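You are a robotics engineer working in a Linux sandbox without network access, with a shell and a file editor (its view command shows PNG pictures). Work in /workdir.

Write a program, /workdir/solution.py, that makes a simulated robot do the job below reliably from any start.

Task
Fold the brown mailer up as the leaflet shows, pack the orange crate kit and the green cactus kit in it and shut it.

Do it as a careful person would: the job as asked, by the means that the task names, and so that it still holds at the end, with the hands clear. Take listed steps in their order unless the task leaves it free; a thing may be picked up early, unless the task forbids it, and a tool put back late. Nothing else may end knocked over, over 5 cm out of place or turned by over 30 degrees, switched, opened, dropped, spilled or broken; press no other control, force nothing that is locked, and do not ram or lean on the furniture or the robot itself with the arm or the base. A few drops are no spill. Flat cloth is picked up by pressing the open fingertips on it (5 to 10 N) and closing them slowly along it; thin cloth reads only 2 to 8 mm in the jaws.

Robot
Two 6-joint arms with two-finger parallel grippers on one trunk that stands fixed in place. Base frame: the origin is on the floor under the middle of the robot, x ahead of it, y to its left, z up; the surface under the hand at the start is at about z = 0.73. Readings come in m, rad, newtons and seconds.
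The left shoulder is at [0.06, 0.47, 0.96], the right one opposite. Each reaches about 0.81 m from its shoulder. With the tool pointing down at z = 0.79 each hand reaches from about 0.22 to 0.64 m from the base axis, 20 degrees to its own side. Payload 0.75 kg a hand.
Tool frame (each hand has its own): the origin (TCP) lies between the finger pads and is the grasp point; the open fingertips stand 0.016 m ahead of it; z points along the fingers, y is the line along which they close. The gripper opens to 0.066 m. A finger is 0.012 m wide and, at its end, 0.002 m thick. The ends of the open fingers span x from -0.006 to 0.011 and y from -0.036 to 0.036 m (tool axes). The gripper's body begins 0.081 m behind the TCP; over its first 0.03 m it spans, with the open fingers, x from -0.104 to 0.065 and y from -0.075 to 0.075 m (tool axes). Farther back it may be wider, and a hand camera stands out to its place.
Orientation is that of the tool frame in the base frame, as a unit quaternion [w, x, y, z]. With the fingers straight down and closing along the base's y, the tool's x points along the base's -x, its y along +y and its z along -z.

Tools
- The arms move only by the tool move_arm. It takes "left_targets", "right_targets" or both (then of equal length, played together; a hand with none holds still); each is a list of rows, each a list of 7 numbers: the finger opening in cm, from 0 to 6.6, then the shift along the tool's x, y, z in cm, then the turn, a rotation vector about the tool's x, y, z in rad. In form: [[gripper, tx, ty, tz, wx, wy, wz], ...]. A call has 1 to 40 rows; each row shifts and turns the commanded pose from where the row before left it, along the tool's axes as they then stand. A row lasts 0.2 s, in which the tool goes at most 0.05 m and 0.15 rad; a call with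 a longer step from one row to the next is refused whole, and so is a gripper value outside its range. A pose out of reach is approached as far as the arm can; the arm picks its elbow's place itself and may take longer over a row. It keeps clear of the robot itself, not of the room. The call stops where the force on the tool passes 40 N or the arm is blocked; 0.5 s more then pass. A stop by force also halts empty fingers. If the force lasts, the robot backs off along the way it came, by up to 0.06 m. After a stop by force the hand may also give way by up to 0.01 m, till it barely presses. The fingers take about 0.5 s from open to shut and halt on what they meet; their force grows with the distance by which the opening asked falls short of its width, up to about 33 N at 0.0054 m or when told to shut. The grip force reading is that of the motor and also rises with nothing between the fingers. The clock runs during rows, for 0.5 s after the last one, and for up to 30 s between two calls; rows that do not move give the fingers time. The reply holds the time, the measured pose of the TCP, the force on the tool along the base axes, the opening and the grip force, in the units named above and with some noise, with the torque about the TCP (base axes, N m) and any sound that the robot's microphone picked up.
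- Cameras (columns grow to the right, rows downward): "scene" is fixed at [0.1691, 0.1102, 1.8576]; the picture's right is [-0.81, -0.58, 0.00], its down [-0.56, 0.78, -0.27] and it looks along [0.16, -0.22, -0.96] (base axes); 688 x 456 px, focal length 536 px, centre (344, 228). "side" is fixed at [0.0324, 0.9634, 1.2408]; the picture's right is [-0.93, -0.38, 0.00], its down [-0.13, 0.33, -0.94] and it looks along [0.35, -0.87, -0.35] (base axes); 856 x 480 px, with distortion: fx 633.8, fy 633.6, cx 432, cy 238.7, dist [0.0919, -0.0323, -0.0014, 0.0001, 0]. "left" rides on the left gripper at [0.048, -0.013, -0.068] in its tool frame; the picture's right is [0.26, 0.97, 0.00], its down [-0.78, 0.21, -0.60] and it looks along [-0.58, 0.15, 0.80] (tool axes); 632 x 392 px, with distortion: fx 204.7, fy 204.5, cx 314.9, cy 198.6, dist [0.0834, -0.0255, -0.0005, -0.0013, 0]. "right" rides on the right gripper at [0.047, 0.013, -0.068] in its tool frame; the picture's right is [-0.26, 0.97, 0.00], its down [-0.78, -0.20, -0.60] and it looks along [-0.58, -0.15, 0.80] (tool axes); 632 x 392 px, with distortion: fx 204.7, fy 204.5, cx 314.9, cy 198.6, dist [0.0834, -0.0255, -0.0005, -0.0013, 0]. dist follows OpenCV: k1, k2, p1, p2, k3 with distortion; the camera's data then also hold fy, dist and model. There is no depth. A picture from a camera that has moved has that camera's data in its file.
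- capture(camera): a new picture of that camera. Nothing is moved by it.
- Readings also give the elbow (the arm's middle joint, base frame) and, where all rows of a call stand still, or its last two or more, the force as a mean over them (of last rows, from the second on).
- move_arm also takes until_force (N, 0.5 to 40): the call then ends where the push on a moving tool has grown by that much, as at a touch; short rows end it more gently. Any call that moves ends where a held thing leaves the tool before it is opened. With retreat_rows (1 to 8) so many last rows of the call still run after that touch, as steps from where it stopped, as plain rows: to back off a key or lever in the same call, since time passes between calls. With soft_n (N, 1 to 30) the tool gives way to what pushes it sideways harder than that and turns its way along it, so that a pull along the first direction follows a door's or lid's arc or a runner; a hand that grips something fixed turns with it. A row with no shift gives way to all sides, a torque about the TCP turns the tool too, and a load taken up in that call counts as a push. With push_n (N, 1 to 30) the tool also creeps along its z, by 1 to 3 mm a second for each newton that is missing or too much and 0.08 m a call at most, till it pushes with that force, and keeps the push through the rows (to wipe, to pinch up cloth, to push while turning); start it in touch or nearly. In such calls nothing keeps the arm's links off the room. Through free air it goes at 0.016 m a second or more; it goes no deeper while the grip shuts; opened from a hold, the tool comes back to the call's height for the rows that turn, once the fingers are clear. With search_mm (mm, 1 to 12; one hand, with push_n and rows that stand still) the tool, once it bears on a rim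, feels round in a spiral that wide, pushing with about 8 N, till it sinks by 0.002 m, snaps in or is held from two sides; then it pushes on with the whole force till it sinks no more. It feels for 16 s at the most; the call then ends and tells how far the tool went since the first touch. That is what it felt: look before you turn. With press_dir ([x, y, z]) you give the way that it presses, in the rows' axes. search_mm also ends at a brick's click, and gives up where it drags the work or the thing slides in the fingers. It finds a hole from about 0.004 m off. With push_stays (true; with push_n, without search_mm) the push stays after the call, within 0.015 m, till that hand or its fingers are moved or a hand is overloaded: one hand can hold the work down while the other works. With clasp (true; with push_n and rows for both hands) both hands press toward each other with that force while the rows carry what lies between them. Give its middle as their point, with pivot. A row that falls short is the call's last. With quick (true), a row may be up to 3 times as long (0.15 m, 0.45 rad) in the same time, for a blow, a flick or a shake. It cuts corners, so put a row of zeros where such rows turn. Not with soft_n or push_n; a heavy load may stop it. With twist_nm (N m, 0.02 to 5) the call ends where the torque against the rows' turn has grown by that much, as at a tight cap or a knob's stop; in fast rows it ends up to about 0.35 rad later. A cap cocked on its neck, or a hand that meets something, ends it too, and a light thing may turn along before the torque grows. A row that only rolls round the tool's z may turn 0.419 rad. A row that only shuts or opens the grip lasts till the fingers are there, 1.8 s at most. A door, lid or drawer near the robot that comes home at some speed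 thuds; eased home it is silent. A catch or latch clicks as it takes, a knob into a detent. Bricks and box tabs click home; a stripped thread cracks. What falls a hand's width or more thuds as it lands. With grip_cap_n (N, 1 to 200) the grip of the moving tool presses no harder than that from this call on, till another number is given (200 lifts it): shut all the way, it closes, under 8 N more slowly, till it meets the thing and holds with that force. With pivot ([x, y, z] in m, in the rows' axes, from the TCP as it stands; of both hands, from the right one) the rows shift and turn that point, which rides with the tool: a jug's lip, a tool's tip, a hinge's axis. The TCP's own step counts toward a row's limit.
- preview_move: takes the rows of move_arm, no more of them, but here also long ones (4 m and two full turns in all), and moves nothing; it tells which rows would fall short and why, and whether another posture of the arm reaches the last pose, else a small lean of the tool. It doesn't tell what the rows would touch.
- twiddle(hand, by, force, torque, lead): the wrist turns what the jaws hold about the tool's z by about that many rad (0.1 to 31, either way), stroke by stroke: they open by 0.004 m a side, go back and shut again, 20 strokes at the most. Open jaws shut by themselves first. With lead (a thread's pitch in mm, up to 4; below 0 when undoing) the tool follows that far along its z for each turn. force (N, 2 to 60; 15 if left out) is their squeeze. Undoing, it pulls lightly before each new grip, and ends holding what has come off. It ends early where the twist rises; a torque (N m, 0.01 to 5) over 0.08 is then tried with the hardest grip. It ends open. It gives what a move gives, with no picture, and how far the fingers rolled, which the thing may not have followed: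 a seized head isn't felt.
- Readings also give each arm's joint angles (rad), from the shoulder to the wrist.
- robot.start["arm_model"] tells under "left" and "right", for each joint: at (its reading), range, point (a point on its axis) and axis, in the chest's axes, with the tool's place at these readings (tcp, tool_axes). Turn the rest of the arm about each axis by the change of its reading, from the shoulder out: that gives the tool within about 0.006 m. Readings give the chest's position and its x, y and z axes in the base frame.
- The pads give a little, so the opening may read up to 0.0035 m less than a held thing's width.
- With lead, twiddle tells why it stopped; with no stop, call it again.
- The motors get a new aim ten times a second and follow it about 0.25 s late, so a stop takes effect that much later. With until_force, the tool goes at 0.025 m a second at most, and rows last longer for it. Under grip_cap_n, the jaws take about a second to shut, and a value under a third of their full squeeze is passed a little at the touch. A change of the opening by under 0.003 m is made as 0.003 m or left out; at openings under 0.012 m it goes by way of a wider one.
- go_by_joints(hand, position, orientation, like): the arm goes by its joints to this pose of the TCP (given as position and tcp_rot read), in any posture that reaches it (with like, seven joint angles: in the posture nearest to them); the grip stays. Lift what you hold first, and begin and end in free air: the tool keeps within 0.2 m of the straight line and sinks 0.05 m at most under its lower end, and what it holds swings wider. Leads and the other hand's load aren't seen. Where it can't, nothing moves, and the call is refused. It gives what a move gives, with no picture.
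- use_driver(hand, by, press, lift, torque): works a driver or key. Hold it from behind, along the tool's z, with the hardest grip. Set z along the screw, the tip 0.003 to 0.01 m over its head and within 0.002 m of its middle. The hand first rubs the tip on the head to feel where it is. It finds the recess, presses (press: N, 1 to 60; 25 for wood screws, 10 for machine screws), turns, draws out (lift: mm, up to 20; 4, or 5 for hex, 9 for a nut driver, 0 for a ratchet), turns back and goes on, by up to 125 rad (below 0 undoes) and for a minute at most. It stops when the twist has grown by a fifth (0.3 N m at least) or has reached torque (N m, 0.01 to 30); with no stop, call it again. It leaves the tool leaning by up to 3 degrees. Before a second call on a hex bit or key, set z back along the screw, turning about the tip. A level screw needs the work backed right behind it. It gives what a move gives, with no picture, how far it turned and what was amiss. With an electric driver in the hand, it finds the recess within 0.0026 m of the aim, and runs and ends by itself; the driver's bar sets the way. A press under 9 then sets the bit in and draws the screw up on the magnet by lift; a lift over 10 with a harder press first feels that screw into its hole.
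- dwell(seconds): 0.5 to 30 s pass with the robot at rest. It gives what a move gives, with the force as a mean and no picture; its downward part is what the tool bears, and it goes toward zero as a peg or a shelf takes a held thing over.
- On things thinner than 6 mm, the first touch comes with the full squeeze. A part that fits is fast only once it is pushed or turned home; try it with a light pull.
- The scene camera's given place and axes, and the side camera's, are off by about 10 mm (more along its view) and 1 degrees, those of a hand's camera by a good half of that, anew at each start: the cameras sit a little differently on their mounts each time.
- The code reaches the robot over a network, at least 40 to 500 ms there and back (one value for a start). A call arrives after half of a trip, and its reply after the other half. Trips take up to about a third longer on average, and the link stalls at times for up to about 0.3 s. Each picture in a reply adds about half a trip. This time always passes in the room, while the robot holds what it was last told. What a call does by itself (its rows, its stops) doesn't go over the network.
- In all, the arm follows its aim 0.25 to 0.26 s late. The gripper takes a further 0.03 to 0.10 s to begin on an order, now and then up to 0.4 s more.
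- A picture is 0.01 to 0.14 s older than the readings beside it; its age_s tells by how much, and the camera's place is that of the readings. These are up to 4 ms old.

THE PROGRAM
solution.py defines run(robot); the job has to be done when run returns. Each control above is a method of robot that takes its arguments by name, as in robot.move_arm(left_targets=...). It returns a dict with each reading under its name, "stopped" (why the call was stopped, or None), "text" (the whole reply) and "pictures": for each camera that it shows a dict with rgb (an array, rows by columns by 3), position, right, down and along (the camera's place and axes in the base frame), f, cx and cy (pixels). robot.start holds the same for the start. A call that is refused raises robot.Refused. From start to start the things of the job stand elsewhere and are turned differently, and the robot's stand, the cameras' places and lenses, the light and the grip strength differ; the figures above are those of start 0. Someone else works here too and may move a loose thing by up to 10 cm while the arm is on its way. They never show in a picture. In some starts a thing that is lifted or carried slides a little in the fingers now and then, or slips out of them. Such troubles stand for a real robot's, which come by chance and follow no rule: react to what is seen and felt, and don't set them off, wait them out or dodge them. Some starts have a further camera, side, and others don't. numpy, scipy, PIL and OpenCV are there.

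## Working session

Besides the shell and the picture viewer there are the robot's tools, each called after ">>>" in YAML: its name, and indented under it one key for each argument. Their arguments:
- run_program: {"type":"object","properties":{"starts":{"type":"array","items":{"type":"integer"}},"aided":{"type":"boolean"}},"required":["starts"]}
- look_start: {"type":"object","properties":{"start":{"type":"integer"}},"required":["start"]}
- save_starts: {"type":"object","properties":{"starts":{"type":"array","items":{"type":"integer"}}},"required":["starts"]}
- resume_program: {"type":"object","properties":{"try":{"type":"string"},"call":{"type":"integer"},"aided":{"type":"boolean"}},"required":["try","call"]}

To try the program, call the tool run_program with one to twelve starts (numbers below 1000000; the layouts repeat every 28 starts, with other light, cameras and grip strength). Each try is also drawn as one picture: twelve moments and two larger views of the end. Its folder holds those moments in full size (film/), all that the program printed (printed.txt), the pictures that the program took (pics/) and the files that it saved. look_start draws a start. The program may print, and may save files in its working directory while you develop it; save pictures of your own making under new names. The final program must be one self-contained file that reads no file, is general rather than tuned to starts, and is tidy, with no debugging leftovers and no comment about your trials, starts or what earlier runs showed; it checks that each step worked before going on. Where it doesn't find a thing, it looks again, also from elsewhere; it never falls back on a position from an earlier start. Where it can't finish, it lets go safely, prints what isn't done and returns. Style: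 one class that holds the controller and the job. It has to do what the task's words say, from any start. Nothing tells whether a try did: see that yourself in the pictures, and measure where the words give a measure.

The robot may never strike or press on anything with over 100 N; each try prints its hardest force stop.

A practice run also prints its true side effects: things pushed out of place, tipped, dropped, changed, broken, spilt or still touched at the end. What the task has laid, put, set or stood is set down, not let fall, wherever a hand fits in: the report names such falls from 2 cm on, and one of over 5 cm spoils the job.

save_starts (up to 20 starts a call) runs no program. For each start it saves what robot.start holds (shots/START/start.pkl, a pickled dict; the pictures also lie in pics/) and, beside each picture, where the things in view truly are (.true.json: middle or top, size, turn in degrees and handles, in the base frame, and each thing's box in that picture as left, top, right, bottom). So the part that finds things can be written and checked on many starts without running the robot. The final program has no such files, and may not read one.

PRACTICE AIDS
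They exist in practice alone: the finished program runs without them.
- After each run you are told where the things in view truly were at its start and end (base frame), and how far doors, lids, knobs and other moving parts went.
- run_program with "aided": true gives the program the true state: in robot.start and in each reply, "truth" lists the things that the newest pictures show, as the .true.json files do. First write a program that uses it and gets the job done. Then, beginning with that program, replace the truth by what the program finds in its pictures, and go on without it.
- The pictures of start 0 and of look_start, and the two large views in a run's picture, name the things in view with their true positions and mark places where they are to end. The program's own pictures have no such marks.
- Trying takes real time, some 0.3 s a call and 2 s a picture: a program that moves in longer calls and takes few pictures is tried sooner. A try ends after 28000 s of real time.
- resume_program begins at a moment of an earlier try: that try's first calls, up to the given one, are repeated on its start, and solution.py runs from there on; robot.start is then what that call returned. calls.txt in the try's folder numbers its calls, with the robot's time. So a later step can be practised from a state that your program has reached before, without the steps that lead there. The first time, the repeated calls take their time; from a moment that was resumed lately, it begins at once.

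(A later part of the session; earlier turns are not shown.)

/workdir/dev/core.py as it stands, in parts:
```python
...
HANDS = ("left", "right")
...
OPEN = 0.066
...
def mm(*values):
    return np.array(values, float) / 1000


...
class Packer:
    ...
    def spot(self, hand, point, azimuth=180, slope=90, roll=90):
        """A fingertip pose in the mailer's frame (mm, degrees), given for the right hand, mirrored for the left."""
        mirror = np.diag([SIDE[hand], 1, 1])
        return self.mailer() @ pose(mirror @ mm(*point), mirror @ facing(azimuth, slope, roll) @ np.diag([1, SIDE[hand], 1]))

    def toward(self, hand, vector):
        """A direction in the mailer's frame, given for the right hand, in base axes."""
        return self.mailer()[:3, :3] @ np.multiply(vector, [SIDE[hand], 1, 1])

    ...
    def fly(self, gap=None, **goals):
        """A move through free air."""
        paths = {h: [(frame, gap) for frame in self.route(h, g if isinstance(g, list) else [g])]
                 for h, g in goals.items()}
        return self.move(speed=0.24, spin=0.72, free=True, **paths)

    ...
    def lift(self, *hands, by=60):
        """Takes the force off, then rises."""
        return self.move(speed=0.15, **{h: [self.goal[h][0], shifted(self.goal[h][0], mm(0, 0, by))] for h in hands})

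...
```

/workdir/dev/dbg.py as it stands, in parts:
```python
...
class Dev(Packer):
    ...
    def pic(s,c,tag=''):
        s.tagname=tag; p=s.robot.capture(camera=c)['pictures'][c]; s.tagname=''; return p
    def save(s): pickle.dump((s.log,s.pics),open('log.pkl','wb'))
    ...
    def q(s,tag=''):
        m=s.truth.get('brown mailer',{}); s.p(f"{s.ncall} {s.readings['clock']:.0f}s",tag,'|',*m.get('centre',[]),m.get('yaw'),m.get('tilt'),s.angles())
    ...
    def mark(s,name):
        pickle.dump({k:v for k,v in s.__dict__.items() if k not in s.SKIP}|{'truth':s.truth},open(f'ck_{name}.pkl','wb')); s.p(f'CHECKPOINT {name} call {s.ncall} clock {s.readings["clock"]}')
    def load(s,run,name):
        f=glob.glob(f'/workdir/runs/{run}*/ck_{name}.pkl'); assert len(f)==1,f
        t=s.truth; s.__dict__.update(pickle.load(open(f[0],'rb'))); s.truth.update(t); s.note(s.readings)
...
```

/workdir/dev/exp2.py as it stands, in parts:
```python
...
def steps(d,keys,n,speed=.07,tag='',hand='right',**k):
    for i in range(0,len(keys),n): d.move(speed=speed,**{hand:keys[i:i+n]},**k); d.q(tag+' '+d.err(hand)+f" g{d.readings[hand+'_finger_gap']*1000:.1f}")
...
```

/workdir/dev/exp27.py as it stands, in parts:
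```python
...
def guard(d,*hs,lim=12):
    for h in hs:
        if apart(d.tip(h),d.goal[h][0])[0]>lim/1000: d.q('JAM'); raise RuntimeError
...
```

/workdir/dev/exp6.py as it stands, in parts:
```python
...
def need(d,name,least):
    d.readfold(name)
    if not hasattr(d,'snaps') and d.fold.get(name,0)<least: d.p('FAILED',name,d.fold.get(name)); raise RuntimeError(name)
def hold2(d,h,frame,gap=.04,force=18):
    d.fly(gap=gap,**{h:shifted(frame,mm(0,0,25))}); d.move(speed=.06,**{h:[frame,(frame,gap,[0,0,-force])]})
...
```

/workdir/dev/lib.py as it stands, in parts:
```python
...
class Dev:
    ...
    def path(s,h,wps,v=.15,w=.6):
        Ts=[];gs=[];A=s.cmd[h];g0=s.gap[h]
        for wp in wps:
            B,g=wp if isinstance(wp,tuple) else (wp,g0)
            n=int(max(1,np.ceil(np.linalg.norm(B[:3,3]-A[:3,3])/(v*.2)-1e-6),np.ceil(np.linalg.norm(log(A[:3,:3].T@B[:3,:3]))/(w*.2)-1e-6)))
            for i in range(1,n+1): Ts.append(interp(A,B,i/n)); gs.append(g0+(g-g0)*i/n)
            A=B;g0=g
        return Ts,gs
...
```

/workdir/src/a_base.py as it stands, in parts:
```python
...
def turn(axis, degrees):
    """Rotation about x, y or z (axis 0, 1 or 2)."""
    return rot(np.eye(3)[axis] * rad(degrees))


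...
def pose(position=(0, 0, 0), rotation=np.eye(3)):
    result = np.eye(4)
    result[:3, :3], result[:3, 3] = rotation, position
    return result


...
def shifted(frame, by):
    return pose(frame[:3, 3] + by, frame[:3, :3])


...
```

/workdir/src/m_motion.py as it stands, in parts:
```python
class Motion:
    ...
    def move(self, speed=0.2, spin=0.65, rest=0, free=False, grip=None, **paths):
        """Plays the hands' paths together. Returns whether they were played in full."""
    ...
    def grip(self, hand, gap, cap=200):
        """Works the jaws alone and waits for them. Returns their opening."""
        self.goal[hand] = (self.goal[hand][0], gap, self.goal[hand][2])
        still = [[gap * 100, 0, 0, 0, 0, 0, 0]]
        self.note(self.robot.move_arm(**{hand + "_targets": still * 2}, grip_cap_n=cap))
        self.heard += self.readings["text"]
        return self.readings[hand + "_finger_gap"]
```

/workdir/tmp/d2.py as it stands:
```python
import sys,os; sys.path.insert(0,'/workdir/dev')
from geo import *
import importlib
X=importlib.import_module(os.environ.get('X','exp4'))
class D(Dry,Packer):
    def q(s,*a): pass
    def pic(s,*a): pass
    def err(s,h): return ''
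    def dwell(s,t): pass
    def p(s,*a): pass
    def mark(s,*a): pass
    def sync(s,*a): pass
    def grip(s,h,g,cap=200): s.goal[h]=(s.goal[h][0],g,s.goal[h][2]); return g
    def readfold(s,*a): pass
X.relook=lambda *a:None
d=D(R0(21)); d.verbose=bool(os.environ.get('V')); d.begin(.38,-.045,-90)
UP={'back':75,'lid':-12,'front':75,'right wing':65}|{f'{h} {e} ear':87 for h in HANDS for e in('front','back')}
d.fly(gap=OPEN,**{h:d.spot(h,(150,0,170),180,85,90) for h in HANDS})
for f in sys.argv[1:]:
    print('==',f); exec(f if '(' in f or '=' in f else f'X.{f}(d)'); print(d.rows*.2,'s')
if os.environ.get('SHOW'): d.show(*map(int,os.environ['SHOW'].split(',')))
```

View /workdir/runs/067_start49/film.png

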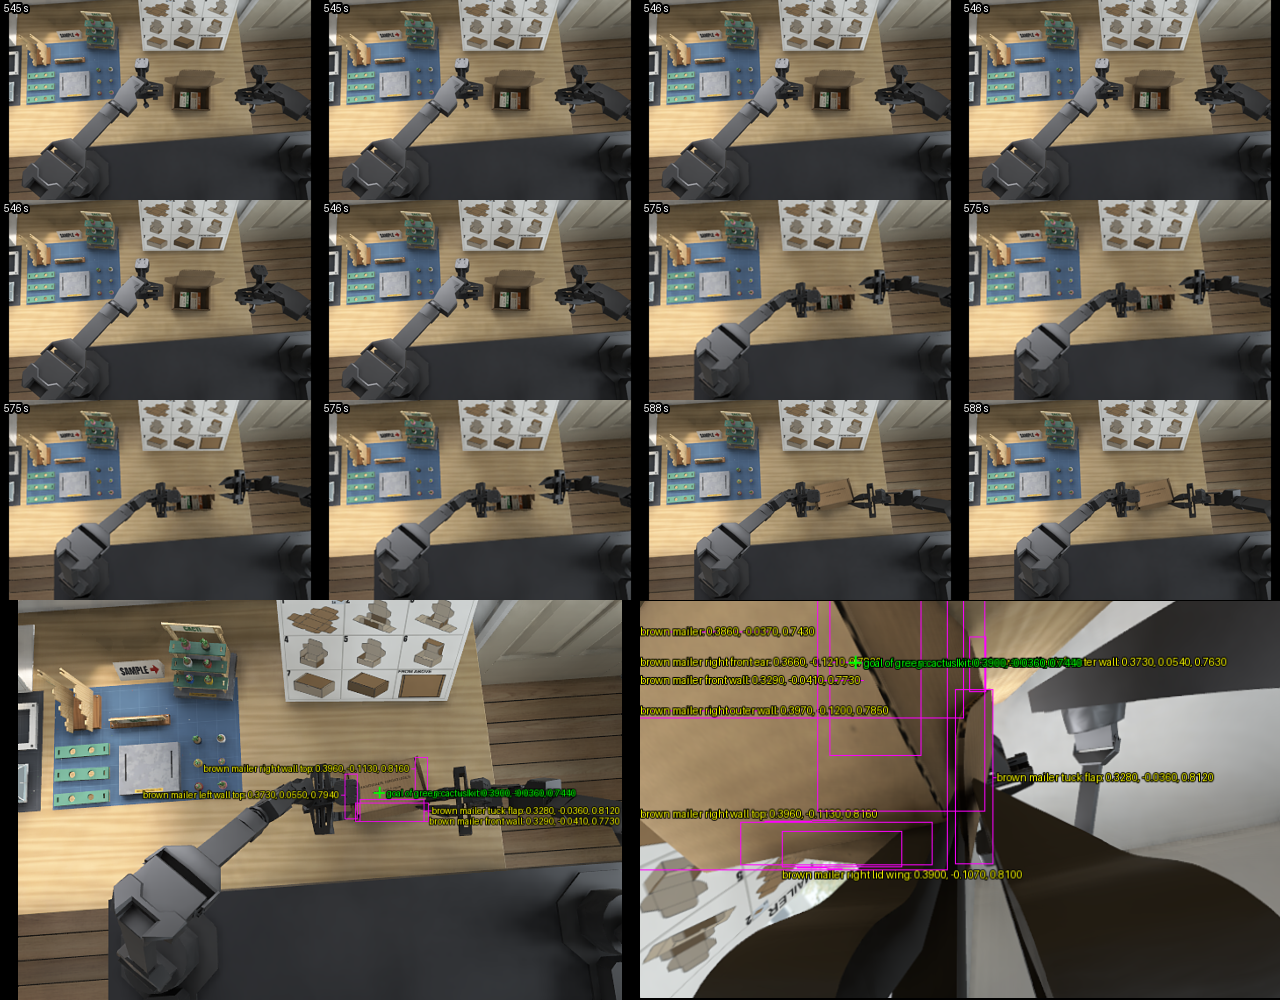

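```bash
cd /workdir; cat > dev/exp31.py <<'EOF'
from exp29 import *
import exp29
def pretuck(d,h,top=90,heading=190,up=-1,H=(22,-10,165,62,180)):
    o=HANDS[h=='left']; d.sync(); d.readfold('back','lid','tuck'); l0,u0=d.fold['lid'],d.fold['tuck']
    at=lambda a,back=0:nip(d,h,'tuck',(55,254),heading,{'tuck':a},up,back)
    d.fly(gap=.03,**{o:[d.spot(o,(130,-20,150),*H[2:]),d.spot(o,(H[0]+25,H[1]-5,90),*H[2:])]})
    hold2(d,o,d.spot(o,(*H[:2],21),*H[2:]),gap=.026,force=14); d.q('held '+d.err(o)); d.sync()
    d.fly(gap=.045,**{h:[shifted(at(u0,70),mm(0,0,20)),at(u0,50)]}); d.move(speed=.1,**{h:at(u0)}); d.grip(h,0); d.q('pinched '+G(d,h)+d.err(h))
    steps(d,[at(a) for a in np.linspace(u0,top,10)[1:]],3,hand=h); r=.6*(top-15); guard(d,h,lim=20)
    steps(d,[at(a) for a in np.linspace(top,r,6)[1:]],6,hand=h); d.grip(h,.03); d.move(speed=.15,**{h:at(r,70)}); d.fold['tuck']=r
    d.lift(o,by=40); d.fly(**{h:d.spot(h,(200,20,200),180,70,45),o:[d.spot(o,(130,-30,140),*H[2:]),d.spot(o,(200,-20,200),180,70,45)]}); d.q('pretucked'); d.mark('pretucked')
def wings(d): exp29.wings(d,250,48,9,93,(114,187))
def corner(d,h,beta,u,s,tau=15,gap=None,x=5,lift=0):
    dr=lambda a:np.array([-np.cos(rad(a)),np.sin(rad(a))]); H=np.array([56.5,64.5]); n=dr(beta+90); j=e2(tau)
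    F=H+110*dr(beta)+s*dr(beta-u)+(1.5+lift)*dr(beta-u+90)
    if gap is None: gap=min((1.5-(F-H)@n)/(j@n),66)
    m=F+gap/2*j
    return d.spot(h,(x,*m),90,90-tau,90),gap/1000
def lidkey(d,h,beta,a,tau=15,gap=66,x=5,F=0):
    dr=lambda a:np.array([-np.cos(rad(a)),np.sin(rad(a))])
    m=np.array([56.5,64.5])+a*dr(beta)+1.5*dr(beta+90)-gap/2*e2(tau)
    return d.spot(h,(x,*m),90,90-tau,90),gap/1000,[0,0,-F]
def rim(d,o,F=18):
    R=d.spot(o,(84,-10,67),180,50,180)
    d.fly(gap=.05,**{o:[d.spot(o,(170,-30,140),180,55,120),shifted(R,d.toward(o,mm(25,0,35)))]})
    d.move(speed=.06,**{o:[shifted(R,d.toward(o,mm(2,0,8))),R,(R,.05,[0,0,-F])]}); d.q('held '+d.err(o)); return R
def insert(d,h):
    o=HANDS[h=='left']; d.sync(); d.readfold('back','lid','tuck','left wing','right wing'); R=rim(d,o); d.sync(); d.readfold('back','lid','tuck')
    b0,u0=90-d.fold['lid'],d.fold['tuck']; k=lambda *a,**kw:corner(d,h,*a,**kw)
    d.fly(gap=OPEN,**{h:[d.spot(h,(120,-40,230),120,65,90),k(b0,u0,44,gap=66,lift=22)[0]]}); d.pic(h)
    for key in ((b0,u0,44),(56,u0+5,44),(48,60,44),(44,72,43),(41,85,42),(38,100,40),(36,110,38),(35,118,36),(28,116,33),(22,112,29)):
        d.fold.update(lid=90-key[0],tuck=key[1]); steps(d,[k(*key,gap=66 if key[1]<65 else None)],1,hand=h,speed=.05); guard(d,h,lim=15)
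    d.mark('in'); d.pic(h); d.fold.update(lid=90,tuck=90)
    steps(d,[lidkey(d,h,22,62),lidkey(d,h,12,66,10),lidkey(d,h,4,68,5),lidkey(d,h,0,68,3,F=4),lidkey(d,h,0,68,3,F=10)],1,hand=h,speed=.05,rest=1)
    d.lift(h,by=60); d.q('up'); d.move(speed=.1,**{o:[R,shifted(R,d.toward(o,mm(30,0,40)))]}); d.q('shut'); d.dwell(10); d.q('later'); d.pic(h); d.pic('scene'); d.mark('shut')
EOF
dev/D exp31 "d.begin(.372,-.023,-96); d.fold=dict(X.BOX,lid=-8,tuck=0)" "X.pretuck(d,'right')" "X.wings(d)" "d.fold.update({'lid':23,'left wing':85,'right wing':85})" "X.insert(d,'right')"
```

```text
28 insert:32>steps:8 r 3 right Q6LIM 2.88..2.90
29 insert:32>steps:8 r 2 right Q6LIM 2.90..2.90
34 insert:32>steps:8 r 1 right Q6LIM 2.91..2.91
35 insert:34>steps:8 r 1 right Q6LIM 2.93..2.93 
```

```bash
cd /workdir; cat > solution.py <<'EOF'
import sys; sys.path.insert(0,'/workdir/dev')
from dbg import *
import exp31 as X
def run(robot):
    d=Dev(robot)
    try: d.load('060_start49','packed'); d.ncall=302; d.heard=''; X.pretuck(d,'right'); X.wings(d); X.insert(d,'right')
    except RuntimeError: pass
    finally: d.save()
EOF
```

```text
(no output)
```

>>> resume_program:
  try: "060_start49"
  call: 302
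  aided: true

```text
start 49: the program ran to its end; ended at 646 s after 48 calls; force stops 0; side effects: none; picture: runs/068_start49/film.png
truly, at the start (base frame, m): brown mailer middle [0.297, -0.045, 0.731], turned -93.0 degrees; orange crate kit middle [0.491, 0.193, 0.738], turned -96.0 degrees; brown mailer inside top [0.301, -0.046, 0.733], turned -93.0 degrees; green cactus kit middle [0.346, 0.296, 0.739], turned -103.0 degrees; pink-potted cactus middle [0.43, 0.365, 0.753], turned -81.0 degrees; blue-potted cactus middle [0.49, 0.365, 0.745], turned -63.0 degrees; yellow-potted cactus middle [0.49, 0.425, 0.747], turned -72.0 degrees; red-potted cactus middle [0.43, 0.425, 0.745], turned -90.0 degrees; white-potted cactus middle [0.55, 0.365, 0.749], turned -45.0 degrees; black-potted cactus middle [0.55, 0.425, 0.753], turned -54.0 degrees; bare slate base middle [0.487, 0.55, 0.738], turned -90.0 degrees; brown mailer front wall middle [0.209, -0.04, 0.731], turned to 0.0 degrees (shut 90.0, open 0.0); brown mailer right outer wall middle [0.29, -0.165, 0.731], turned to -0.0 degrees (shut 90.0, open 0.0); brown mailer back wall middle [0.385, -0.051, 0.731], turned to -0.0 degrees (shut 90.0, open 0.0); brown mailer right front ear middle [0.204, -0.15, 0.731], turned to -0.0 degrees (shut 90.0, open 0.0); brown mailer right wall top middle [0.288, -0.2, 0.731], turned to 0.0 degrees (shut 90.0, open 0.0)
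truly, at the end (base frame, m): brown mailer middle [0.255, -0.037, 0.731], turned -97.0 degrees; orange crate kit middle [0.241, -0.07, 0.741], turned 170.0 degrees; brown mailer inside top [0.259, -0.037, 0.733], turned -97.0 degrees; green cactus kit middle [0.254, -0.008, 0.742], turned 168.0 degrees; brown mailer lid middle [0.294, -0.042, 0.847], turned to 16.1 degrees (shut 90.0, open 0.0); brown mailer tuck flap middle [0.253, -0.037, 0.913], turned to 43.9 degrees (shut 90.0, open 0.0); brown mailer left lid wing middle [0.288, 0.052, 0.842], turned to 49.0 degrees (shut 90.0, open 0.0); brown mailer right lid wing middle [0.267, -0.134, 0.843], turned to 41.1 degrees (shut 90.0, open 0.0); brown mailer left wall top middle [0.265, 0.048, 0.794], turned to 93.2 degrees (shut 90.0, open 0.0); brown mailer right wall top middle [0.244, -0.121, 0.794], turned to 91.7 degrees (shut 90.0, open 0.0); brown mailer left back ear middle [0.296, 0.044, 0.761], turned to 89.5 degrees (shut 90.0, open 0.0); brown mailer back wall middle [0.31, -0.044, 0.763], turned to 91.1 degrees (shut 90.0, open 0.0); brown mailer left outer wall middle [0.266, 0.051, 0.763], turned to 89.6 degrees (shut 90.0, open 0.0); brown mailer left inner wall middle [0.265, 0.044, 0.763], turned to 86.1 degrees (shut 90.0, open 0.0); brown mailer front wall middle [0.199, -0.03, 0.763], turned to 89.5 degrees (shut 90.0, open 0.0); brown mailer right inner wall middle [0.245, -0.118, 0.763], turned to 88.6 degrees (shut 90.0, open 0.0)
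truly, parts that move: brown mailer front wall turns from 90 (shut) to 0 (open) degrees: 0 at the start, 0 to 89.5 on the way, 89.5 at the end; brown mailer right outer wall turns from 90 (shut) to 0 (open) degrees: -0 at the start, -0 to 89.6 on the way, 89.6 at the end; brown mailer back wall turns from 90 (shut) to 0 (open) degrees: -0 at the start, -0 to 91.2 on the way, 91.1 at the end; brown mailer right front ear turns from 90 (shut) to 0 (open) degrees: -0 at the start, -0 to -0 on the way, -0 at the end; brown mailer right wall top turns from 90 (shut) to 0 (open) degrees: 0 at the start, 0 to 91.7 on the way, 91.7 at the end; brown mailer right lid wing turns from 90 (shut) to 0 (open) degrees: -4.6 at the start, -4.6 to 91 on the way, 41.1 at the end; brown mailer left lid wing turns from 90 (shut) to 0 (open) degrees: 0.1 at the start, -1.1 to 92.9 on the way, 49 at the end; brown mailer left wall top turns from 90 (shut) to 0 (open) degrees: 80.8 at the start, 80.8 to 93.6 on the way, 93.2 at the end
```

```bash
cd /workdir; dev/K 68
```

```text
305 553s held l e[4.8 -3.9 4.4] F[-2.1 2.5 16.4] | 0.367 -0.021 -95.0 0 bw=90 fw=89 lid=-8
308 560s pinched g1.8 f33.2 r e[1.1 0.6 -2.2] F[-4.3 -4.2 3.7] | 0.367 -0.021 -95.0 0 bw=90 fw=89 lid=-9 rlw=-5
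309 562s r e[-0.3 0.6 -1.5] F[5.7 1.3 -3.6] g2.0 | 0.367 -0.021 -95.0 0 bw=89 fw=89 lid=-7 rlw=-5 tf=27
310 564s r e[-1.5 0.4 -0.8] F[0.6 -1.3 5.4] g2.0 | 0.367 -0.021 -95.0 0 bw=89 fw=89 lid=-6 rlw=-5 tf=56
311 566s r e[-1.2 0.8 -0.3] F[1.8 -2.6 2.5] g2.0 | 0.367 -0.021 -95.0 0 bw=89 fw=89 lid=-6 rlw=-5 tf=88
312 568s r e[0.6 0.5 -1.9] F[-1. -0.4 -1.8] g1.8 | 0.368 -0.021 -95.0 0 bw=89 fw=89 lid=-8 rlw=-5 tf=45
316 578s pretucked | 0.368 -0.021 -95.0 0 rlw=-5 tf=43
CHECKPOINT pretucked call 316 clock 578.4
318 583s pinched g1.8 f33.1 g1.8 f32.8 | 0.368 -0.022 -94.0 0 llw=-1 lid=-8 rlw=-4 tf=43
319 587s in g2.9 f33.4 l e[-3.9 0.9 -1.7] F[-6. 7.9 0.5]r e[-1.8 -0.6 0.2] F[-5. -6.1 2.1] | 0.367 -0.021 -96.0 0 llw=91 lid=-8 rlw=89 tf=41
320 589s down g3.1 f33.1 l e[-1.7 -7. -1.3] F[0.5 -1.5 2.5]r e[1.8 0.7 3.1] F[0.9 1.2 5.5] | 0.375 -0.02 0.733 -96.0 1 llw=93 lid=22 rlw=91 tf=40
321 591s down g3.2 f33.4 l e[-0.7 -2.3 -5.8] F[1.5 -0.9 2.5]r e[3. 0.4 3.] F[-1. -5.1 5.9] | 0.376 -0.019 0.734 -95.0 1 llw=93 lid=45 rlw=91
322 592s down g3.1 f32.7 l e[-3.7 -3.8 -5.9] F[-1.1 -1. -7.6]r e[2.5 1. -0.1] F[-0.7 -0.3 -4.] | 0.374 -0.019 0.733 -95.0 1 llw=92 lid=31 rlw=91 tf=40
323 594s let go | 0.364 -0.021 -101.0 0 llw=84 lid=23 rlw=83 tf=40
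324 596s lowered | 0.321 -0.017 0.733 -100.0 1 llw=76 lid=12 rlw=70 tf=40
325 599s away | 0.316 -0.023 -97.0 0 llw=52 rlw=42 tf=38
CHECKPOINT lowered call 325 clock 599.4
327 606s held l e[4.4 7.9 -20.4] F[1. -0.4 4.1] | 0.307 -0.04 -96.0 0 bw=90 fw=89 llw=54 lid=15 rlw=43 tf=38
330 612s r e[0.7 1.2 -1.7] F[4.3 9.3 1.2] g65.9 | 0.307 -0.04 -96.0 0 bw=90 fw=89 llw=54 lid=16 rlw=43 tf=40
331 614s r e[4. 0.4 1.9] F[4.9 8.5 1.6] g65.8 | 0.306 -0.04 0.739 -96.0 8 bw=90 fw=89 llw=53 lid=19 rlw=42 tf=76
332 616s r e[2.4 0.8 1.8] F[1.8 1.1 4.1] g65.9 | 0.295 -0.039 -97.0 0 bw=90 fw=89 llw=52 lid=23 rlw=41 tf=44
333 617s r e[4.2 1.7 1.] F[2.4 1.6 4.1] g49.1 | 0.271 -0.035 -97.0 0 bw=90 fw=89 llw=52 lid=23 rlw=41 tf=44
334 619s r e[2.4 1.8 -0.3] F[0.4 0.4 4.] g52.2 | 0.269 -0.035 -97.0 0 bw=90 fw=89 llw=51 lid=22 rlw=41 tf=43
335 620s r e[0.2 2.9 -0.] F[-1.1 -0.6 4.2] g52.1 | 0.27 -0.035 -97.0 0 bw=90 fw=90 llw=51 lid=22 rlw=41 tf=52
336 621s r e[2.4 3. 2.6] F[-2.9 -3.1 6.] g48.6 | 0.269 -0.035 -97.0 0 bw=90 fw=90 llw=51 lid=19 rlw=41 tf=61
337 622s r e[5.6 3.2 4.6] F[-4.1 -9.7 5.9] g43.8 | 0.268 -0.034 -97.0 1 bw=90 fw=90 llw=51 lid=14 rlw=41 tf=68
338 624s r e[6.1 3.7 5.2] F[1.5 -0.3 7.9] g47.7 | 0.269 -0.034 -96.0 0 bw=91 fw=90 llw=51 lid=14 rlw=41 tf=74
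339 625s r e[9.9 3.5 8.4] F[2.4 -0.2 10.2] g48.2 | 0.269 -0.034 -96.0 0 bw=91 fw=90 llw=51 lid=14 rlw=41 tf=78
CHECKPOINT in call 339 clock 624.7
341 626s r e[9.7 3.2 3.4] F[5.5 6.5 4.4] g65.9 | 0.273 -0.034 -95.0 0 bw=91 fw=90 llw=50 lid=23 rlw=41 tf=72
342 627s r e[12. 3.2 8.6] F[-0.2 -6.7 7.] g65.9 | 0.266 -0.033 -95.0 0 bw=91 fw=90 llw=50 lid=22 rlw=41 tf=72
343 628s r e[19.1 3.7 12.5] F[0.5 -6.2 12.2] g66.1 | 0.266 -0.033 -95.0 0 bw=91 fw=90 llw=50 lid=16 rlw=41 tf=79
344 630s r e[19.9 3.7 16.4] F[-1.1 -9.6 19.3] g65.9 | 0.266 -0.033 -96.0 0 bw=91 fw=90 llw=50 lid=14 rlw=41 tf=80
345 631s r e[19.9 3.8 16.4] F[0.2 -5.1 25.5] g66.1 | 0.265 -0.033 -96.0 0 bw=91 fw=90 llw=50 lid=14 rlw=41 tf=80
346 632s up | 0.254 -0.036 -97.0 0 bw=91 fw=90 llw=50 lid=16 rlw=41 tf=44
347 634s shut | 0.255 -0.037 -97.0 0 bw=91 fw=90 llw=49 lid=16 rlw=41 tf=44
348 645s later | 0.255 -0.037 -97.0 0 bw=91 fw=90 llw=49 lid=16 rlw=41 tf=44
CHECKPOINT shut call 350 clock 644.9
```

```bash
cd /workdir; cat > dev/DF <<'EOF'
#!/bin/bash
# dry run with finger contacts
m=$1; shift
X=$m python3 /workdir/tmp/d2.py "d.readings['right_grasp_force']=0;d.readings['left_grasp_force']=0" "$@" 2>&1 | awk '(NF>4 && !/^==/) || /Error/' | cut -c1-200
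EOF
chmod +x dev/DF; SHOW=7 dev/DF exp31 "d.begin(.372,-.023,-94); d.fold=dict(X.BOX,lid=-8,tuck=42)" "X.wings(d)"
```

```text
2 wings:12>wings:7 lr 1 l.f+/lw=-1 l.f-/lw=-1 r.f+/rw=-1 r.f-/rw=-1
3 wings:9>both:8 lr 17 l.f+/lw=-1 l.f-/lw=-1 r.f+/rw=-1 r.f-/rw=-1
4 wings:10>both:8 lr 8 l.f+/lw=-1 l.f-/lw=-1 r.f+/rw=-1 r.f-/rw=-1
5 wings:10>both:8 lr 4 l.f+/lw=-1 l.f-/lw=-1 r.f+/rw=-1 r.f-/rw=-1
6 wings:10>both:8 lr 4 l.f+/lw=-1 l.f-/tuck=-1 l.f-/lw=-1 r.f+/tuck=-1 r.f+/rw=-1 r.f-/rw=-1
```

View /workdir/tmp/a.png

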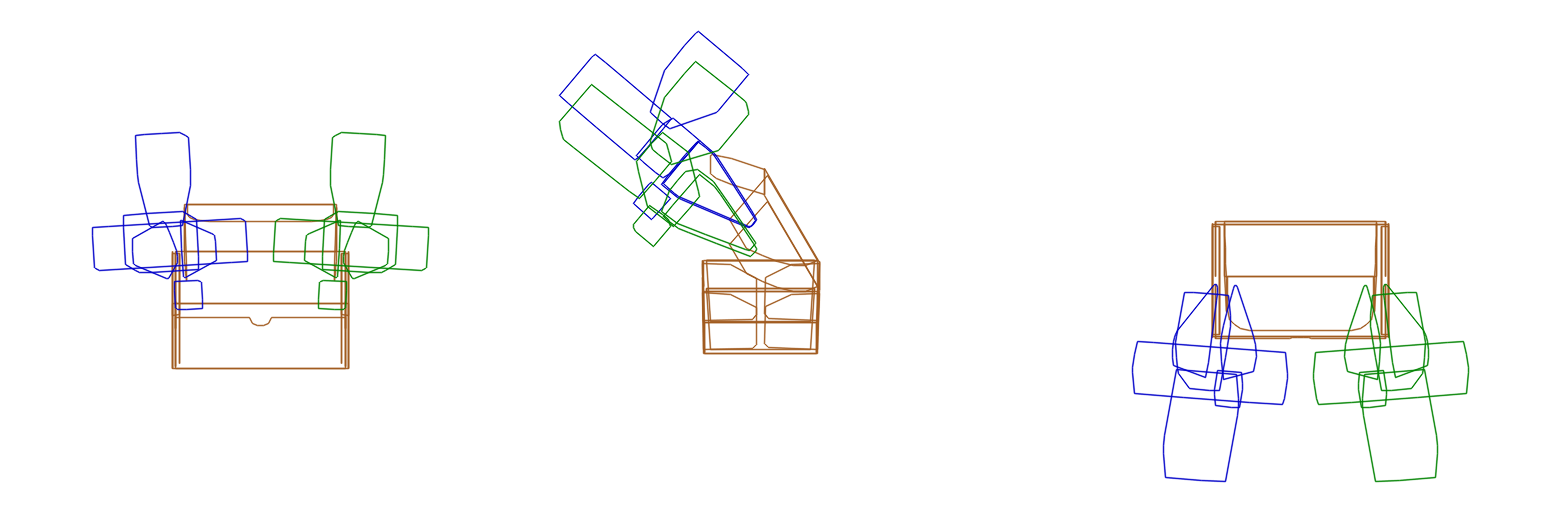

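```bash
cd /workdir; cat > dev/exp32.py <<'EOF'
from exp31 import *
def wings(d,heading=252,lid=48,tilt=9,top=93,pt=(114,187),pre=0,leave=30):
    d.sync(); d.readfold('back','lid','tuck','left wing','right wing'); l0=d.fold['lid']
    def at(h,a,l,back=0,deep=0):
        return nip(d,h,'wing',np.add(pt,(deep,0)),heading,{'wing':a,'lid':l})@pose(rotation=turn(0,-SIDE[h]*tilt*np.clip((a-60)/(top-60),0,1)))@pose(mm(0,0,-back))
    w={h:d.fold.get(own(h,'wing'),0) for h in HANDS}
    d.fly(gap=.04,**{h:[at(h,w[h],l0,55),at(h,w[h],l0)] for h in HANDS}); d.move(rest=5,**{h:(at(h,w[h],l0),0) for h in HANDS}); d.q('pinched '+G(d,'left')+G(d,'right'))
    def both(keys,tag): d.fold.update({own(h,'wing'):keys[-1](h)[0] for h in HANDS},lid=keys[-1]('left')[1]); d.move(speed=.07,**{h:[at(h,*k(h)) for k in keys] for h in HANDS}); d.q(tag+' '+G(d,'left')+d.err('left')+d.err('right')); guard(d,*HANDS)
    if pre:
        for a,b in((l0,25),(25,50),(50,pre),(pre,30),(30,3)): both([lambda h,l=l:(w[h],l) for l in np.linspace(a,b,5)[1:]],'pre')
        l0=3
    both([lambda h,s=s:(w[h]+s*(top-w[h]),l0) for s in np.linspace(0,1,9)],'in')
    for a,b in((l0,25),(25,lid),(lid,leave)): both([lambda h,l=l:(top,l) for l in np.linspace(a,b,5)[1:]],'down')
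    d.fold.update({own(h,'wing'):86 for h in HANDS})
    d.move(rest=2,**{h:[(at(h,87,leave),0),(at(h,86,leave),.018)] for h in HANDS}); d.q('let go'); d.move(speed=.1,**{h:at(h,86,leave,8,28) for h in HANDS}); d.q('lowered')
    d.fly(**{h:[shifted(at(h,86,leave,20,32),d.toward(h,mm(60,0,10))),d.spot(h,(190,-50,180),170,55,45)] for h in HANDS}); d.q('away'); d.mark('lowered')
EOF
dev/DF exp32 "d.begin(.372,-.023,-94); d.fold=dict(X.BOX,lid=-8,tuck=42)" "X.wings(d)" | sed -E 's/ [lr].f[+-]\/[lr]w=[-0-9]+//g'| awk 'NF>4';echo; dev/DF exp32 "d.begin(.372,-.023,-94); d.fold=dict(X.BOX,lid=-8,tuck=42)" "X.wings(d,256,36,pre=68,leave=34)" | sed -E 's/ [lr].f[+-]\/[lr]w=[-0-9]+//g'| awk 'NF>4'
```

```text
4 wings:13>both:8 lr 8 l.f+/lid=-1 l.f-/lid=-1 l.f-/tuck=-1 r.f+/lid=-1 r.f+/tuck=-1 r.f-/lid=-1
5 wings:13>both:8 lr 4 l.f+/lid=2 l.f-/lid=2 l.f-/tuck=-1 r.f+/lid=2 r.f+/tuck=-1 r.f-/lid=2

4 wings:10>both:8 lr 4 JUMP 0.45
9 wings:13>both:8 lr 4 l.f+/lid=2 l.f-/lid=2 l.f-/tuck=-1 r.f+/lid=2 r.f+/tuck=-1 r.f-/lid=2
10 wings:13>both:8 lr 4 l.f-/tuck=-1 r.f+/tuck=-1
```

```bash
cd /workdir; cat > solution.py <<'EOF'
import sys; sys.path.insert(0,'/workdir/dev')
from dbg import *
import exp32 as X
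def run(robot):
    d=Dev(robot)
    try:
        d.load('068_start49','pretucked'); d.ncall=316; d.heard=''; X.wings(d,256,38,pre=68,leave=34); X.need(d,'left wing',75); X.insert(d,'right')
    except RuntimeError: pass
    finally: d.save()
EOF
```

```text
(no output)
```

>>> resume_program:
  try: "068_start49"
  call: 316
  aided: true

```text
start 49: the program ran to its end; ended at 625 s after 22 calls; force stops 0; side effects: mailer flap is still touched; mailer left side is still touched; picture: runs/069_start49/film.png
truly, at the start (base frame, m): brown mailer middle [0.297, -0.045, 0.731], turned -93.0 degrees; orange crate kit middle [0.491, 0.193, 0.738], turned -96.0 degrees; brown mailer inside top [0.301, -0.046, 0.733], turned -93.0 degrees; green cactus kit middle [0.346, 0.296, 0.739], turned -103.0 degrees; pink-potted cactus middle [0.43, 0.365, 0.753], turned -81.0 degrees; blue-potted cactus middle [0.49, 0.365, 0.745], turned -63.0 degrees; yellow-potted cactus middle [0.49, 0.425, 0.747], turned -72.0 degrees; red-potted cactus middle [0.43, 0.425, 0.745], turned -90.0 degrees; white-potted cactus middle [0.55, 0.365, 0.749], turned -45.0 degrees; black-potted cactus middle [0.55, 0.425, 0.753], turned -54.0 degrees; bare slate base middle [0.487, 0.55, 0.738], turned -90.0 degrees; brown mailer front wall middle [0.209, -0.04, 0.731], turned to 0.0 degrees (shut 90.0, open 0.0); brown mailer right outer wall middle [0.29, -0.165, 0.731], turned to -0.0 degrees (shut 90.0, open 0.0); brown mailer back wall middle [0.385, -0.051, 0.731], turned to -0.0 degrees (shut 90.0, open 0.0); brown mailer right front ear middle [0.204, -0.15, 0.731], turned to -0.0 degrees (shut 90.0, open 0.0); brown mailer right wall top middle [0.288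, -0.2, 0.731], turned to 0.0 degrees (shut 90.0, open 0.0)
truly, at the end (base frame, m): brown mailer middle [0.339, -0.067, 0.732], turned -99.0 degrees; orange crate kit middle [0.324, -0.096, 0.742], turned 164.0 degrees; brown mailer inside top [0.343, -0.067, 0.733], turned -99.0 degrees; green cactus kit middle [0.339, -0.036, 0.742], turned 168.0 degrees; brown mailer tuck flap middle [0.319, -0.063, 0.895], turned to 58.3 degrees (shut 90.0, open 0.0); brown mailer left wall top middle [0.353, 0.017, 0.794], turned to 93.9 degrees (shut 90.0, open 0.0); brown mailer left lid wing middle [0.363, 0.01, 0.834], turned to 82.7 degrees (shut 90.0, open 0.0); brown mailer left outer wall middle [0.353, 0.02, 0.763], turned to 89.9 degrees (shut 90.0, open 0.0); brown mailer left inner wall middle [0.352, 0.013, 0.763], turned to 85.4 degrees (shut 90.0, open 0.0); brown mailer left back ear middle [0.383, 0.012, 0.761], turned to 89.6 degrees (shut 90.0, open 0.0); brown mailer lid middle [0.37, -0.072, 0.844], turned to 25.9 degrees (shut 90.0, open 0.0); brown mailer right lid wing middle [0.34, -0.161, 0.837], turned to 46.7 degrees (shut 90.0, open 0.0); brown mailer front wall middle [0.283, -0.058, 0.763], turned to 89.5 degrees (shut 90.0, open 0.0); brown mailer back wall middle [0.395, -0.076, 0.763], turned to 90.4 degrees (shut 90.0, open 0.0); brown mailer right wall top middle [0.325, -0.151, 0.794], turned to 95.7 degrees (shut 90.0, open 0.0); brown mailer right inner wall middle [0.326, -0.148, 0.763], turned to 84.4 degrees (shut 90.0, open 0.0)
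truly, parts that move: brown mailer front wall turns from 90 (shut) to 0 (open) degrees: 0 at the start, 0 to 89.5 on the way, 89.5 at the end; brown mailer right outer wall turns from 90 (shut) to 0 (open) degrees: -0 at the start, -0 to 89.6 on the way, 89.6 at the end; brown mailer back wall turns from 90 (shut) to 0 (open) degrees: -0 at the start, -0 to 90.4 on the way, 90.4 at the end; brown mailer right front ear turns from 90 (shut) to 0 (open) degrees: -0 at the start, -0 to -0 on the way, -0 at the end; brown mailer right wall top turns from 90 (shut) to 0 (open) degrees: 0 at the start, 0 to 95.8 on the way, 95.7 at the end; brown mailer right lid wing turns from 90 (shut) to 0 (open) degrees: -4.6 at the start, -5.4 to 91.9 on the way, 46.7 at the end; brown mailer left lid wing turns from 90 (shut) to 0 (open) degrees: 0.1 at the start, -3.8 to 94.6 on the way, 82.7 at the end; brown mailer left wall top turns from 90 (shut) to 0 (open) degrees: 80.8 at the start, 80.8 to 96.1 on the way, 93.9 at the end
```

```bash
cd /workdir; dev/K 69 | sed -E 's/ [bf]w=[0-9]+//g'
```

```text
318 583s pinched g1.8 f32.9 g1.8 f32.5 | 0.368 -0.022 -94.0 0 llw=-1 lid=-8 rlw=-4 tf=43
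319 585s pre g1.8 f32.9 l e[-0.2 1. 0.1] F[7. -7.3 -3.6]r e[0.2 1.3 1.3] F[6.3 6.2 -1.] | 0.37 -0.022 -95.0 1 lid=21 rlw=-4 tf=43
320 587s pre g2.0 f32.9 l e[-3.1 -5. -3.2] F[-0.5 -0.7 3.]r e[1.9 0.8 2.5] F[0.9 0.2 4.9] | 0.374 -0.023 0.733 -95.0 1 lid=46 rlw=-4
321 588s pre g2.4 f32.9 l e[0.9 -1.5 -2.4] F[1.2 3. 8.4]r e[4.1 0.8 4.6] F[1.2 -1.5 6.5] | 0.375 -0.023 0.733 -95.0 2 llw=-4 lid=64 rlw=-5
322 591s pre g1.8 f33.2 l e[-2.2 -1.4 -0.5] F[-5.5 5.6 0.9]r e[-0.2 2.7 0.9] F[-1.2 -0.1 -0.4] | 0.37 -0.023 -94.0 0 llw=-1 lid=29 rlw=-4
323 592s pre g1.8 f33.0 l e[-4.8 -3.2 -1.4] F[-8.2 4.8 0.2]r e[-3.1 2.8 0.2] F[-7.1 -3.8 -0.1] | 0.358 -0.023 0.74 -94.0 8 llw=-1 lid=10 rlw=-4 tf=43
324 596s in g2.9 f33.2 l e[-2.6 2.7 -2.1] F[-2.3 5.3 2.3]r e[-2.1 1.6 -0.1] F[-5.1 -7.5 1.4] | 0.355 -0.017 0.742 -96.0 11 llw=92 lid=12 rlw=89 tf=31
325 598s down g2.9 f33.3 l e[0.1 -7.2 0.7] F[1.1 -0.4 3.6]r e[-0.4 1.9 2.] F[-0.4 1.4 4.5] | 0.37 -0.018 0.733 -97.0 1 llw=95 lid=24 rlw=90 tf=30
326 599s down g3.1 f32.8 l e[-0.8 -5.5 -3.3] F[-0.1 -1.1 3.1]r e[1.8 0.5 2.2] F[0. 1.5 4.8] | 0.372 -0.019 0.733 -97.0 1 llw=94 lid=37 rlw=90 tf=30
327 601s down g3.1 f33.5 l e[-5.1 -4.2 -4.7] F[-0.3 -1. -1.4]r e[1.6 2.1 1.6] F[0. 0.1 -3.9] | 0.37 -0.019 -95.0 0 llw=92 lid=34 rlw=92 tf=29
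328 602s let go | 0.36 -0.021 -102.0 0 llw=83 lid=28 rlw=82 tf=33
329 604s lowered | 0.36 -0.021 -102.0 0 llw=83 lid=28 rlw=82 tf=33
330 607s away | 0.34 -0.061 -99.0 0 llw=78 lid=22 rlw=51 tf=33
CHECKPOINT lowered call 330 clock 607.2
332 614s held l e[5.5 1.3 -4.1] F[-5. 6.1 18.8] | 0.339 -0.066 -99.0 0 llw=79 lid=23 rlw=51 tf=33
335 620s r e[-1.6 1.6 3.6] F[1.7 1.1 4.1] g65.9 | 0.339 -0.067 -99.0 0 llw=80 lid=23 rlw=51 tf=33
336 622s r e[0.8 1.4 1.1] F[4.3 8.7 0.6] g65.9 | 0.339 -0.067 -99.0 0 llw=80 lid=24 rlw=50 tf=60
337 623s r e[3.9 2.8 8.6] F[0. 1.2 12.9] g65.9 | 0.339 -0.067 -99.0 0 llw=81 lid=25 rlw=50 tf=44
338 624s r e[18.4 1.4 27.] F[1. -5.1 30.8] g50.5 | 0.339 -0.067 -99.0 0 llw=83 lid=26 rlw=47 tf=58
338 624s JAM | 0.339 -0.067 -99.0 0 llw=83 lid=26 rlw=47 tf=58
```

```bash
cd /workdir; cat > dev/exp32.py <<'EOF'
from exp31 import *
def wings(d,heading=254,lid=52,tilt=5,top=90,pt=(112,189),leave=32):
    d.sync(); d.readfold('back','lid','tuck','left wing','right wing'); l0=d.fold['lid']
    def at(h,a,l,back=0,deep=0):
        return nip(d,h,'wing',np.add(pt,(deep,0)),heading,{'wing':a,'lid':l})@pose(rotation=turn(0,-SIDE[h]*tilt*np.clip((a-83)/(top-83),0,1)))@pose(mm(0,0,-back))
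    w={h:d.fold.get(own(h,'wing'),0) for h in HANDS}
    d.fly(gap=.04,**{h:[at(h,w[h],l0,55),at(h,w[h],l0)] for h in HANDS}); d.move(rest=5,**{h:(at(h,w[h],l0),0) for h in HANDS}); d.q('pinched '+G(d,'left')+G(d,'right'))
    def both(keys,tag): d.move(speed=.07,**{h:[at(h,*k(h)) for k in keys] for h in HANDS}); d.fold.update({own(h,'wing'):keys[-1](h)[0] for h in HANDS},lid=keys[-1]('left')[1]); d.q(tag+' '+G(d,'left')+d.err('left')+d.err('right')); guard(d,*HANDS)
    both([lambda h,s=s:(w[h]+s*(top-w[h]),l0) for s in np.linspace(0,1,9)],'in')
    for a,b in((l0,25),(25,lid)): both([lambda h,l=l:(top,l) for l in np.linspace(a,b,5)[1:]],'down')
    both([lambda h,s=s:(top+s*(84-top),lid+s*(leave-lid)) for s in np.linspace(0,1,5)[1:]],'up')
    d.move(rest=2,**{h:[(at(h,84,leave),.018)] for h in HANDS}); d.q('let go'); d.move(speed=.1,**{h:[at(h,84,leave,10,20),at(h,84,leave,50,30)] for h in HANDS}); d.q('lowered')
    d.fly(**{h:[shifted(at(h,84,leave,55,30),d.toward(h,mm(60,0,15))),d.spot(h,(190,-50,180),170,55,45)] for h in HANDS}); d.q('away'); d.mark('lowered')
EOF
dev/DF exp32 "d.begin(.372,-.023,-94); d.fold=dict(X.BOX,lid=-8,tuck=42)" "X.wings(d)" | sed -E 's/ [lr].f[+-]\/[lr]w=[-0-9]+//g'| awk 'NF>4'
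sed -i "s/X.wings(d,256,38,pre=68,leave=34); X.need(d,'left wing',75);/X.wings(d); X.need(d,'left wing',75); X.need(d,'right wing',75);/" solution.py
```

```text
6 wings:11>both:8 lr 4 HANDS 15 cmd 15 l.f-/tuck=-1 r.f+/tuck=-1 l.f+/lid=2 l.f-/lid=1 r.f+/lid=1 r.f-/lid=2
7 wings:12 lr 1 HANDS 15 cmd 15 l.f-/tuck=0 r.f+/tuck=0
8 wings:12 lr 5 HANDS 17 cmd 17 
```

>>> resume_program:
  try: "068_start49"
  call: 316
  aided: true

```text
start 49: the program ran to its end; ended at 618 s after 17 calls; force stops 0; side effects: mailer flap is still touched; mailer left side is still touched; picture: runs/070_start49/film.png
truly, at the start (base frame, m): brown mailer middle [0.297, -0.045, 0.731], turned -93.0 degrees; orange crate kit middle [0.491, 0.193, 0.738], turned -96.0 degrees; brown mailer inside top [0.301, -0.046, 0.733], turned -93.0 degrees; green cactus kit middle [0.346, 0.296, 0.739], turned -103.0 degrees; pink-potted cactus middle [0.43, 0.365, 0.753], turned -81.0 degrees; blue-potted cactus middle [0.49, 0.365, 0.745], turned -63.0 degrees; yellow-potted cactus middle [0.49, 0.425, 0.747], turned -72.0 degrees; red-potted cactus middle [0.43, 0.425, 0.745], turned -90.0 degrees; white-potted cactus middle [0.55, 0.365, 0.749], turned -45.0 degrees; black-potted cactus middle [0.55, 0.425, 0.753], turned -54.0 degrees; bare slate base middle [0.487, 0.55, 0.738], turned -90.0 degrees; brown mailer front wall middle [0.209, -0.04, 0.731], turned to 0.0 degrees (shut 90.0, open 0.0); brown mailer right outer wall middle [0.29, -0.165, 0.731], turned to -0.0 degrees (shut 90.0, open 0.0); brown mailer back wall middle [0.385, -0.051, 0.731], turned to -0.0 degrees (shut 90.0, open 0.0); brown mailer right front ear middle [0.204, -0.15, 0.731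], turned to -0.0 degrees (shut 90.0, open 0.0); brown mailer right wall top middle [0.288, -0.2, 0.731], turned to 0.0 degrees (shut 90.0, open 0.0)
truly, at the end (base frame, m): brown mailer middle [0.363, -0.022, 0.731], turned -96.0 degrees; orange crate kit middle [0.349, -0.05, 0.742], turned 174.0 degrees; brown mailer inside top [0.367, -0.023, 0.733], turned -96.0 degrees; green cactus kit middle [0.355, 0.005, 0.742], turned 174.0 degrees; brown mailer tuck flap middle [0.336, -0.02, 0.89], turned to 57.8 degrees (shut 90.0, open 0.0); brown mailer left wall top middle [0.372, 0.061, 0.794], turned to 94.4 degrees (shut 90.0, open 0.0); brown mailer left lid wing middle [0.38, 0.055, 0.831], turned to 86.0 degrees (shut 90.0, open 0.0); brown mailer left outer wall middle [0.373, 0.065, 0.763], turned to 90.4 degrees (shut 90.0, open 0.0); brown mailer left inner wall middle [0.372, 0.059, 0.763], turned to 86.0 degrees (shut 90.0, open 0.0); brown mailer left back ear middle [0.403, 0.059, 0.761], turned to 90.0 degrees (shut 90.0, open 0.0); brown mailer lid middle [0.391, -0.026, 0.842], turned to 29.6 degrees (shut 90.0, open 0.0); brown mailer right lid wing middle [0.363, -0.103, 0.831], turned to 83.1 degrees (shut 90.0, open 0.0); brown mailer front wall middle [0.307, -0.016, 0.763], turned to 89.4 degrees (shut 90.0, open 0.0); brown mailer back wall middle [0.419, -0.029, 0.763], turned to 90.5 degrees (shut 90.0, open 0.0); brown mailer right wall top middle [0.354, -0.107, 0.794], turned to 95.0 degrees (shut 90.0, open 0.0); brown mailer right front ear middle [0.322, -0.104, 0.762], turned to 89.5 degrees (shut 90.0, open 0.0)
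truly, parts that move: brown mailer front wall turns from 90 (shut) to 0 (open) degrees: 0 at the start, 0 to 89.4 on the way, 89.4 at the end; brown mailer right outer wall turns from 90 (shut) to 0 (open) degrees: -0 at the start, -0 to 89.6 on the way, 89.6 at the end; brown mailer back wall turns from 90 (shut) to 0 (open) degrees: -0 at the start, -0 to 91.1 on the way, 90.5 at the end; brown mailer right front ear turns from 90 (shut) to 0 (open) degrees: -0 at the start, -0 to 89.5 on the way, 89.5 at the end; brown mailer right wall top turns from 90 (shut) to 0 (open) degrees: 0 at the start, 0 to 95 on the way, 95 at the end; brown mailer right lid wing turns from 90 (shut) to 0 (open) degrees: -4.6 at the start, -4.6 to 88.1 on the way, 83.1 at the end; brown mailer left lid wing turns from 90 (shut) to 0 (open) degrees: 0.1 at the start, -0.9 to 90.9 on the way, 86 at the end; brown mailer left wall top turns from 90 (shut) to 0 (open) degrees: 80.9 at the start, 80.9 to 94.4 on the way, 94.4 at the end
```

```bash
cd /workdir; dev/K 70 | sed -E 's/ [bf]w=[0-9]+//g'
```

```text
318 583s pinched g1.8 f32.9 g1.8 f32.5 | 0.367 -0.022 -94.0 0 llw=-1 lid=-8 rlw=-4 tf=43
319 587s in g2.1 f32.9 l e[-3.2 2.2 -2.1] F[7. -7.7 -2.1]r e[-0.8 1. 0.9] F[2.7 2. 0.2] | 0.369 -0.019 -96.0 1 llw=88 lid=-9 rlw=86 tf=36
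320 589s down g2.2 f33.4 l e[-0.5 -5.9 -0.6] F[2.2 -0.7 2.8]r e[0.2 2.3 3.8] F[1.2 1. 4.9] | 0.376 -0.019 0.734 -97.0 2 llw=90 lid=21 rlw=88 tf=34
321 591s down g2.2 f33.2 l e[0.8 -2.4 -6.3] F[1.5 -1.7 3.1]r e[2.8 0.8 2.8] F[0.1 -4.5 4.9] | 0.376 -0.019 0.734 -96.0 2 llw=91 lid=49 rlw=88
322 592s up g2.1 f33.5 l e[-4.9 -7.4 -2.4] F[-0.6 -2.3 -7.4]r e[1.2 4.5 1.3] F[0.8 2. -5.5] | 0.359 -0.016 0.751 -95.0 15 llw=88 lid=45 rlw=88
323 595s let go | 0.366 -0.016 -97.0 0 llw=82 lid=22 rlw=80 tf=34
324 596s lowered | 0.364 -0.017 -96.0 0 llw=81 rlw=80 tf=34
325 600s away | 0.364 -0.017 -96.0 0 llw=81 rlw=80 tf=34
CHECKPOINT lowered call 325 clock 600.3
327 607s held l e[4.7 1.6 -4.1] F[-4.5 7.3 19.7] | 0.363 -0.022 -96.0 0 llw=82 lid=22 rlw=80 tf=34
330 614s r e[-0.4 0.4 -5.6] F[8.4 13.2 0.6] g65.9 | 0.363 -0.022 -96.0 0 llw=82 lid=21 rlw=79 tf=38
331 615s r e[3.3 -0.6 -1.1] F[8. 10.6 0.3] g65.8 | 0.363 -0.022 -96.0 0 llw=83 lid=22 rlw=80 tf=65
332 617s r e[4.3 1.4 10.2] F[2.6 2.7 13.] g65.9 | 0.363 -0.022 -96.0 0 llw=83 lid=23 rlw=80 tf=48
333 618s r e[10.4 1.2 23.9] F[-0.4 -2.8 24.9] g49.3 | 0.363 -0.022 -96.0 0 llw=86 lid=30 rlw=83 tf=58
333 618s JAM | 0.363 -0.022 -96.0 0 llw=86 lid=30 rlw=83 tf=58
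```

```bash
cd /workdir; cat >> dev/exp32.py <<'EOF'
def insert(d,h):
    o=HANDS[h=='left']; d.sync(); d.readfold('back','lid','tuck','left wing','right wing'); R=rim(d,o); d.sync(); d.readfold('back','lid','tuck')
    b0,u0=90-d.fold['lid'],d.fold['tuck']; k=lambda *a,**kw:corner(d,h,*a,**kw)
    d.fly(gap=OPEN,**{h:[d.spot(h,(120,-40,220),120,75,90),k(b0,u0,40,4,gap=66,lift=20)[0]]}); d.pic(h)
    for key in ((b0,u0+5,40,4),(b0,60,40,2),(b0,80,40,0),(b0-2,98,40,0),(58,104,40,3),(50,110,39,7),(42,115,38,11),(35,118,36,15),(28,116,33,15),(22,112,29,15)):
        d.fold.update(lid=90-key[0],tuck=key[1]); steps(d,[k(*key,gap=66 if key[1]<65 else 56 if key[1]<85 else None)],1,hand=h,speed=.05); guard(d,h,lim=18)
    d.mark('in'); d.pic(h); d.fold.update(lid=90,tuck=90)
    steps(d,[lidkey(d,h,22,62),lidkey(d,h,12,66,10),lidkey(d,h,4,68,5),lidkey(d,h,0,68,3,F=4),lidkey(d,h,0,68,3,F=10)],1,hand=h,speed=.05,rest=1)
    d.lift(h,by=60); d.q('up'); d.move(speed=.1,**{o:[R,shifted(R,d.toward(o,mm(30,0,40)))]}); d.q('shut'); d.dwell(10); d.q('later'); d.pic(h); d.pic('scene'); d.mark('shut')
EOF
dev/D exp32 "d.begin(.364,-.02,-96); d.fold=dict(X.BOX,lid=22,tuck=36);d.fold.update({'left wing':85,'right wing':85})" "X.insert(d,'right')"
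cat > solution.py <<'EOF'
import sys; sys.path.insert(0,'/workdir/dev')
from dbg import *
import exp32 as X
def run(robot):
    d=Dev(robot)
    try:
        d.load('070_start49','lowered'); d.ncall=325; d.heard=''; X.insert(d,'right')
    except RuntimeError: pass
    finally: d.save()
EOF
```

```text
12 insert:19>steps:8 r 1 right Q6LIM 2.91..2.91
13 insert:19>steps:8 r 1 right Q6LIM 2.92..2.92
14 insert:21>steps:8 r 1 right Q6LIM 2.94..2.94 
15 insert:21>steps:8 r 2 right Q6LIM 2.87..2.91 
```

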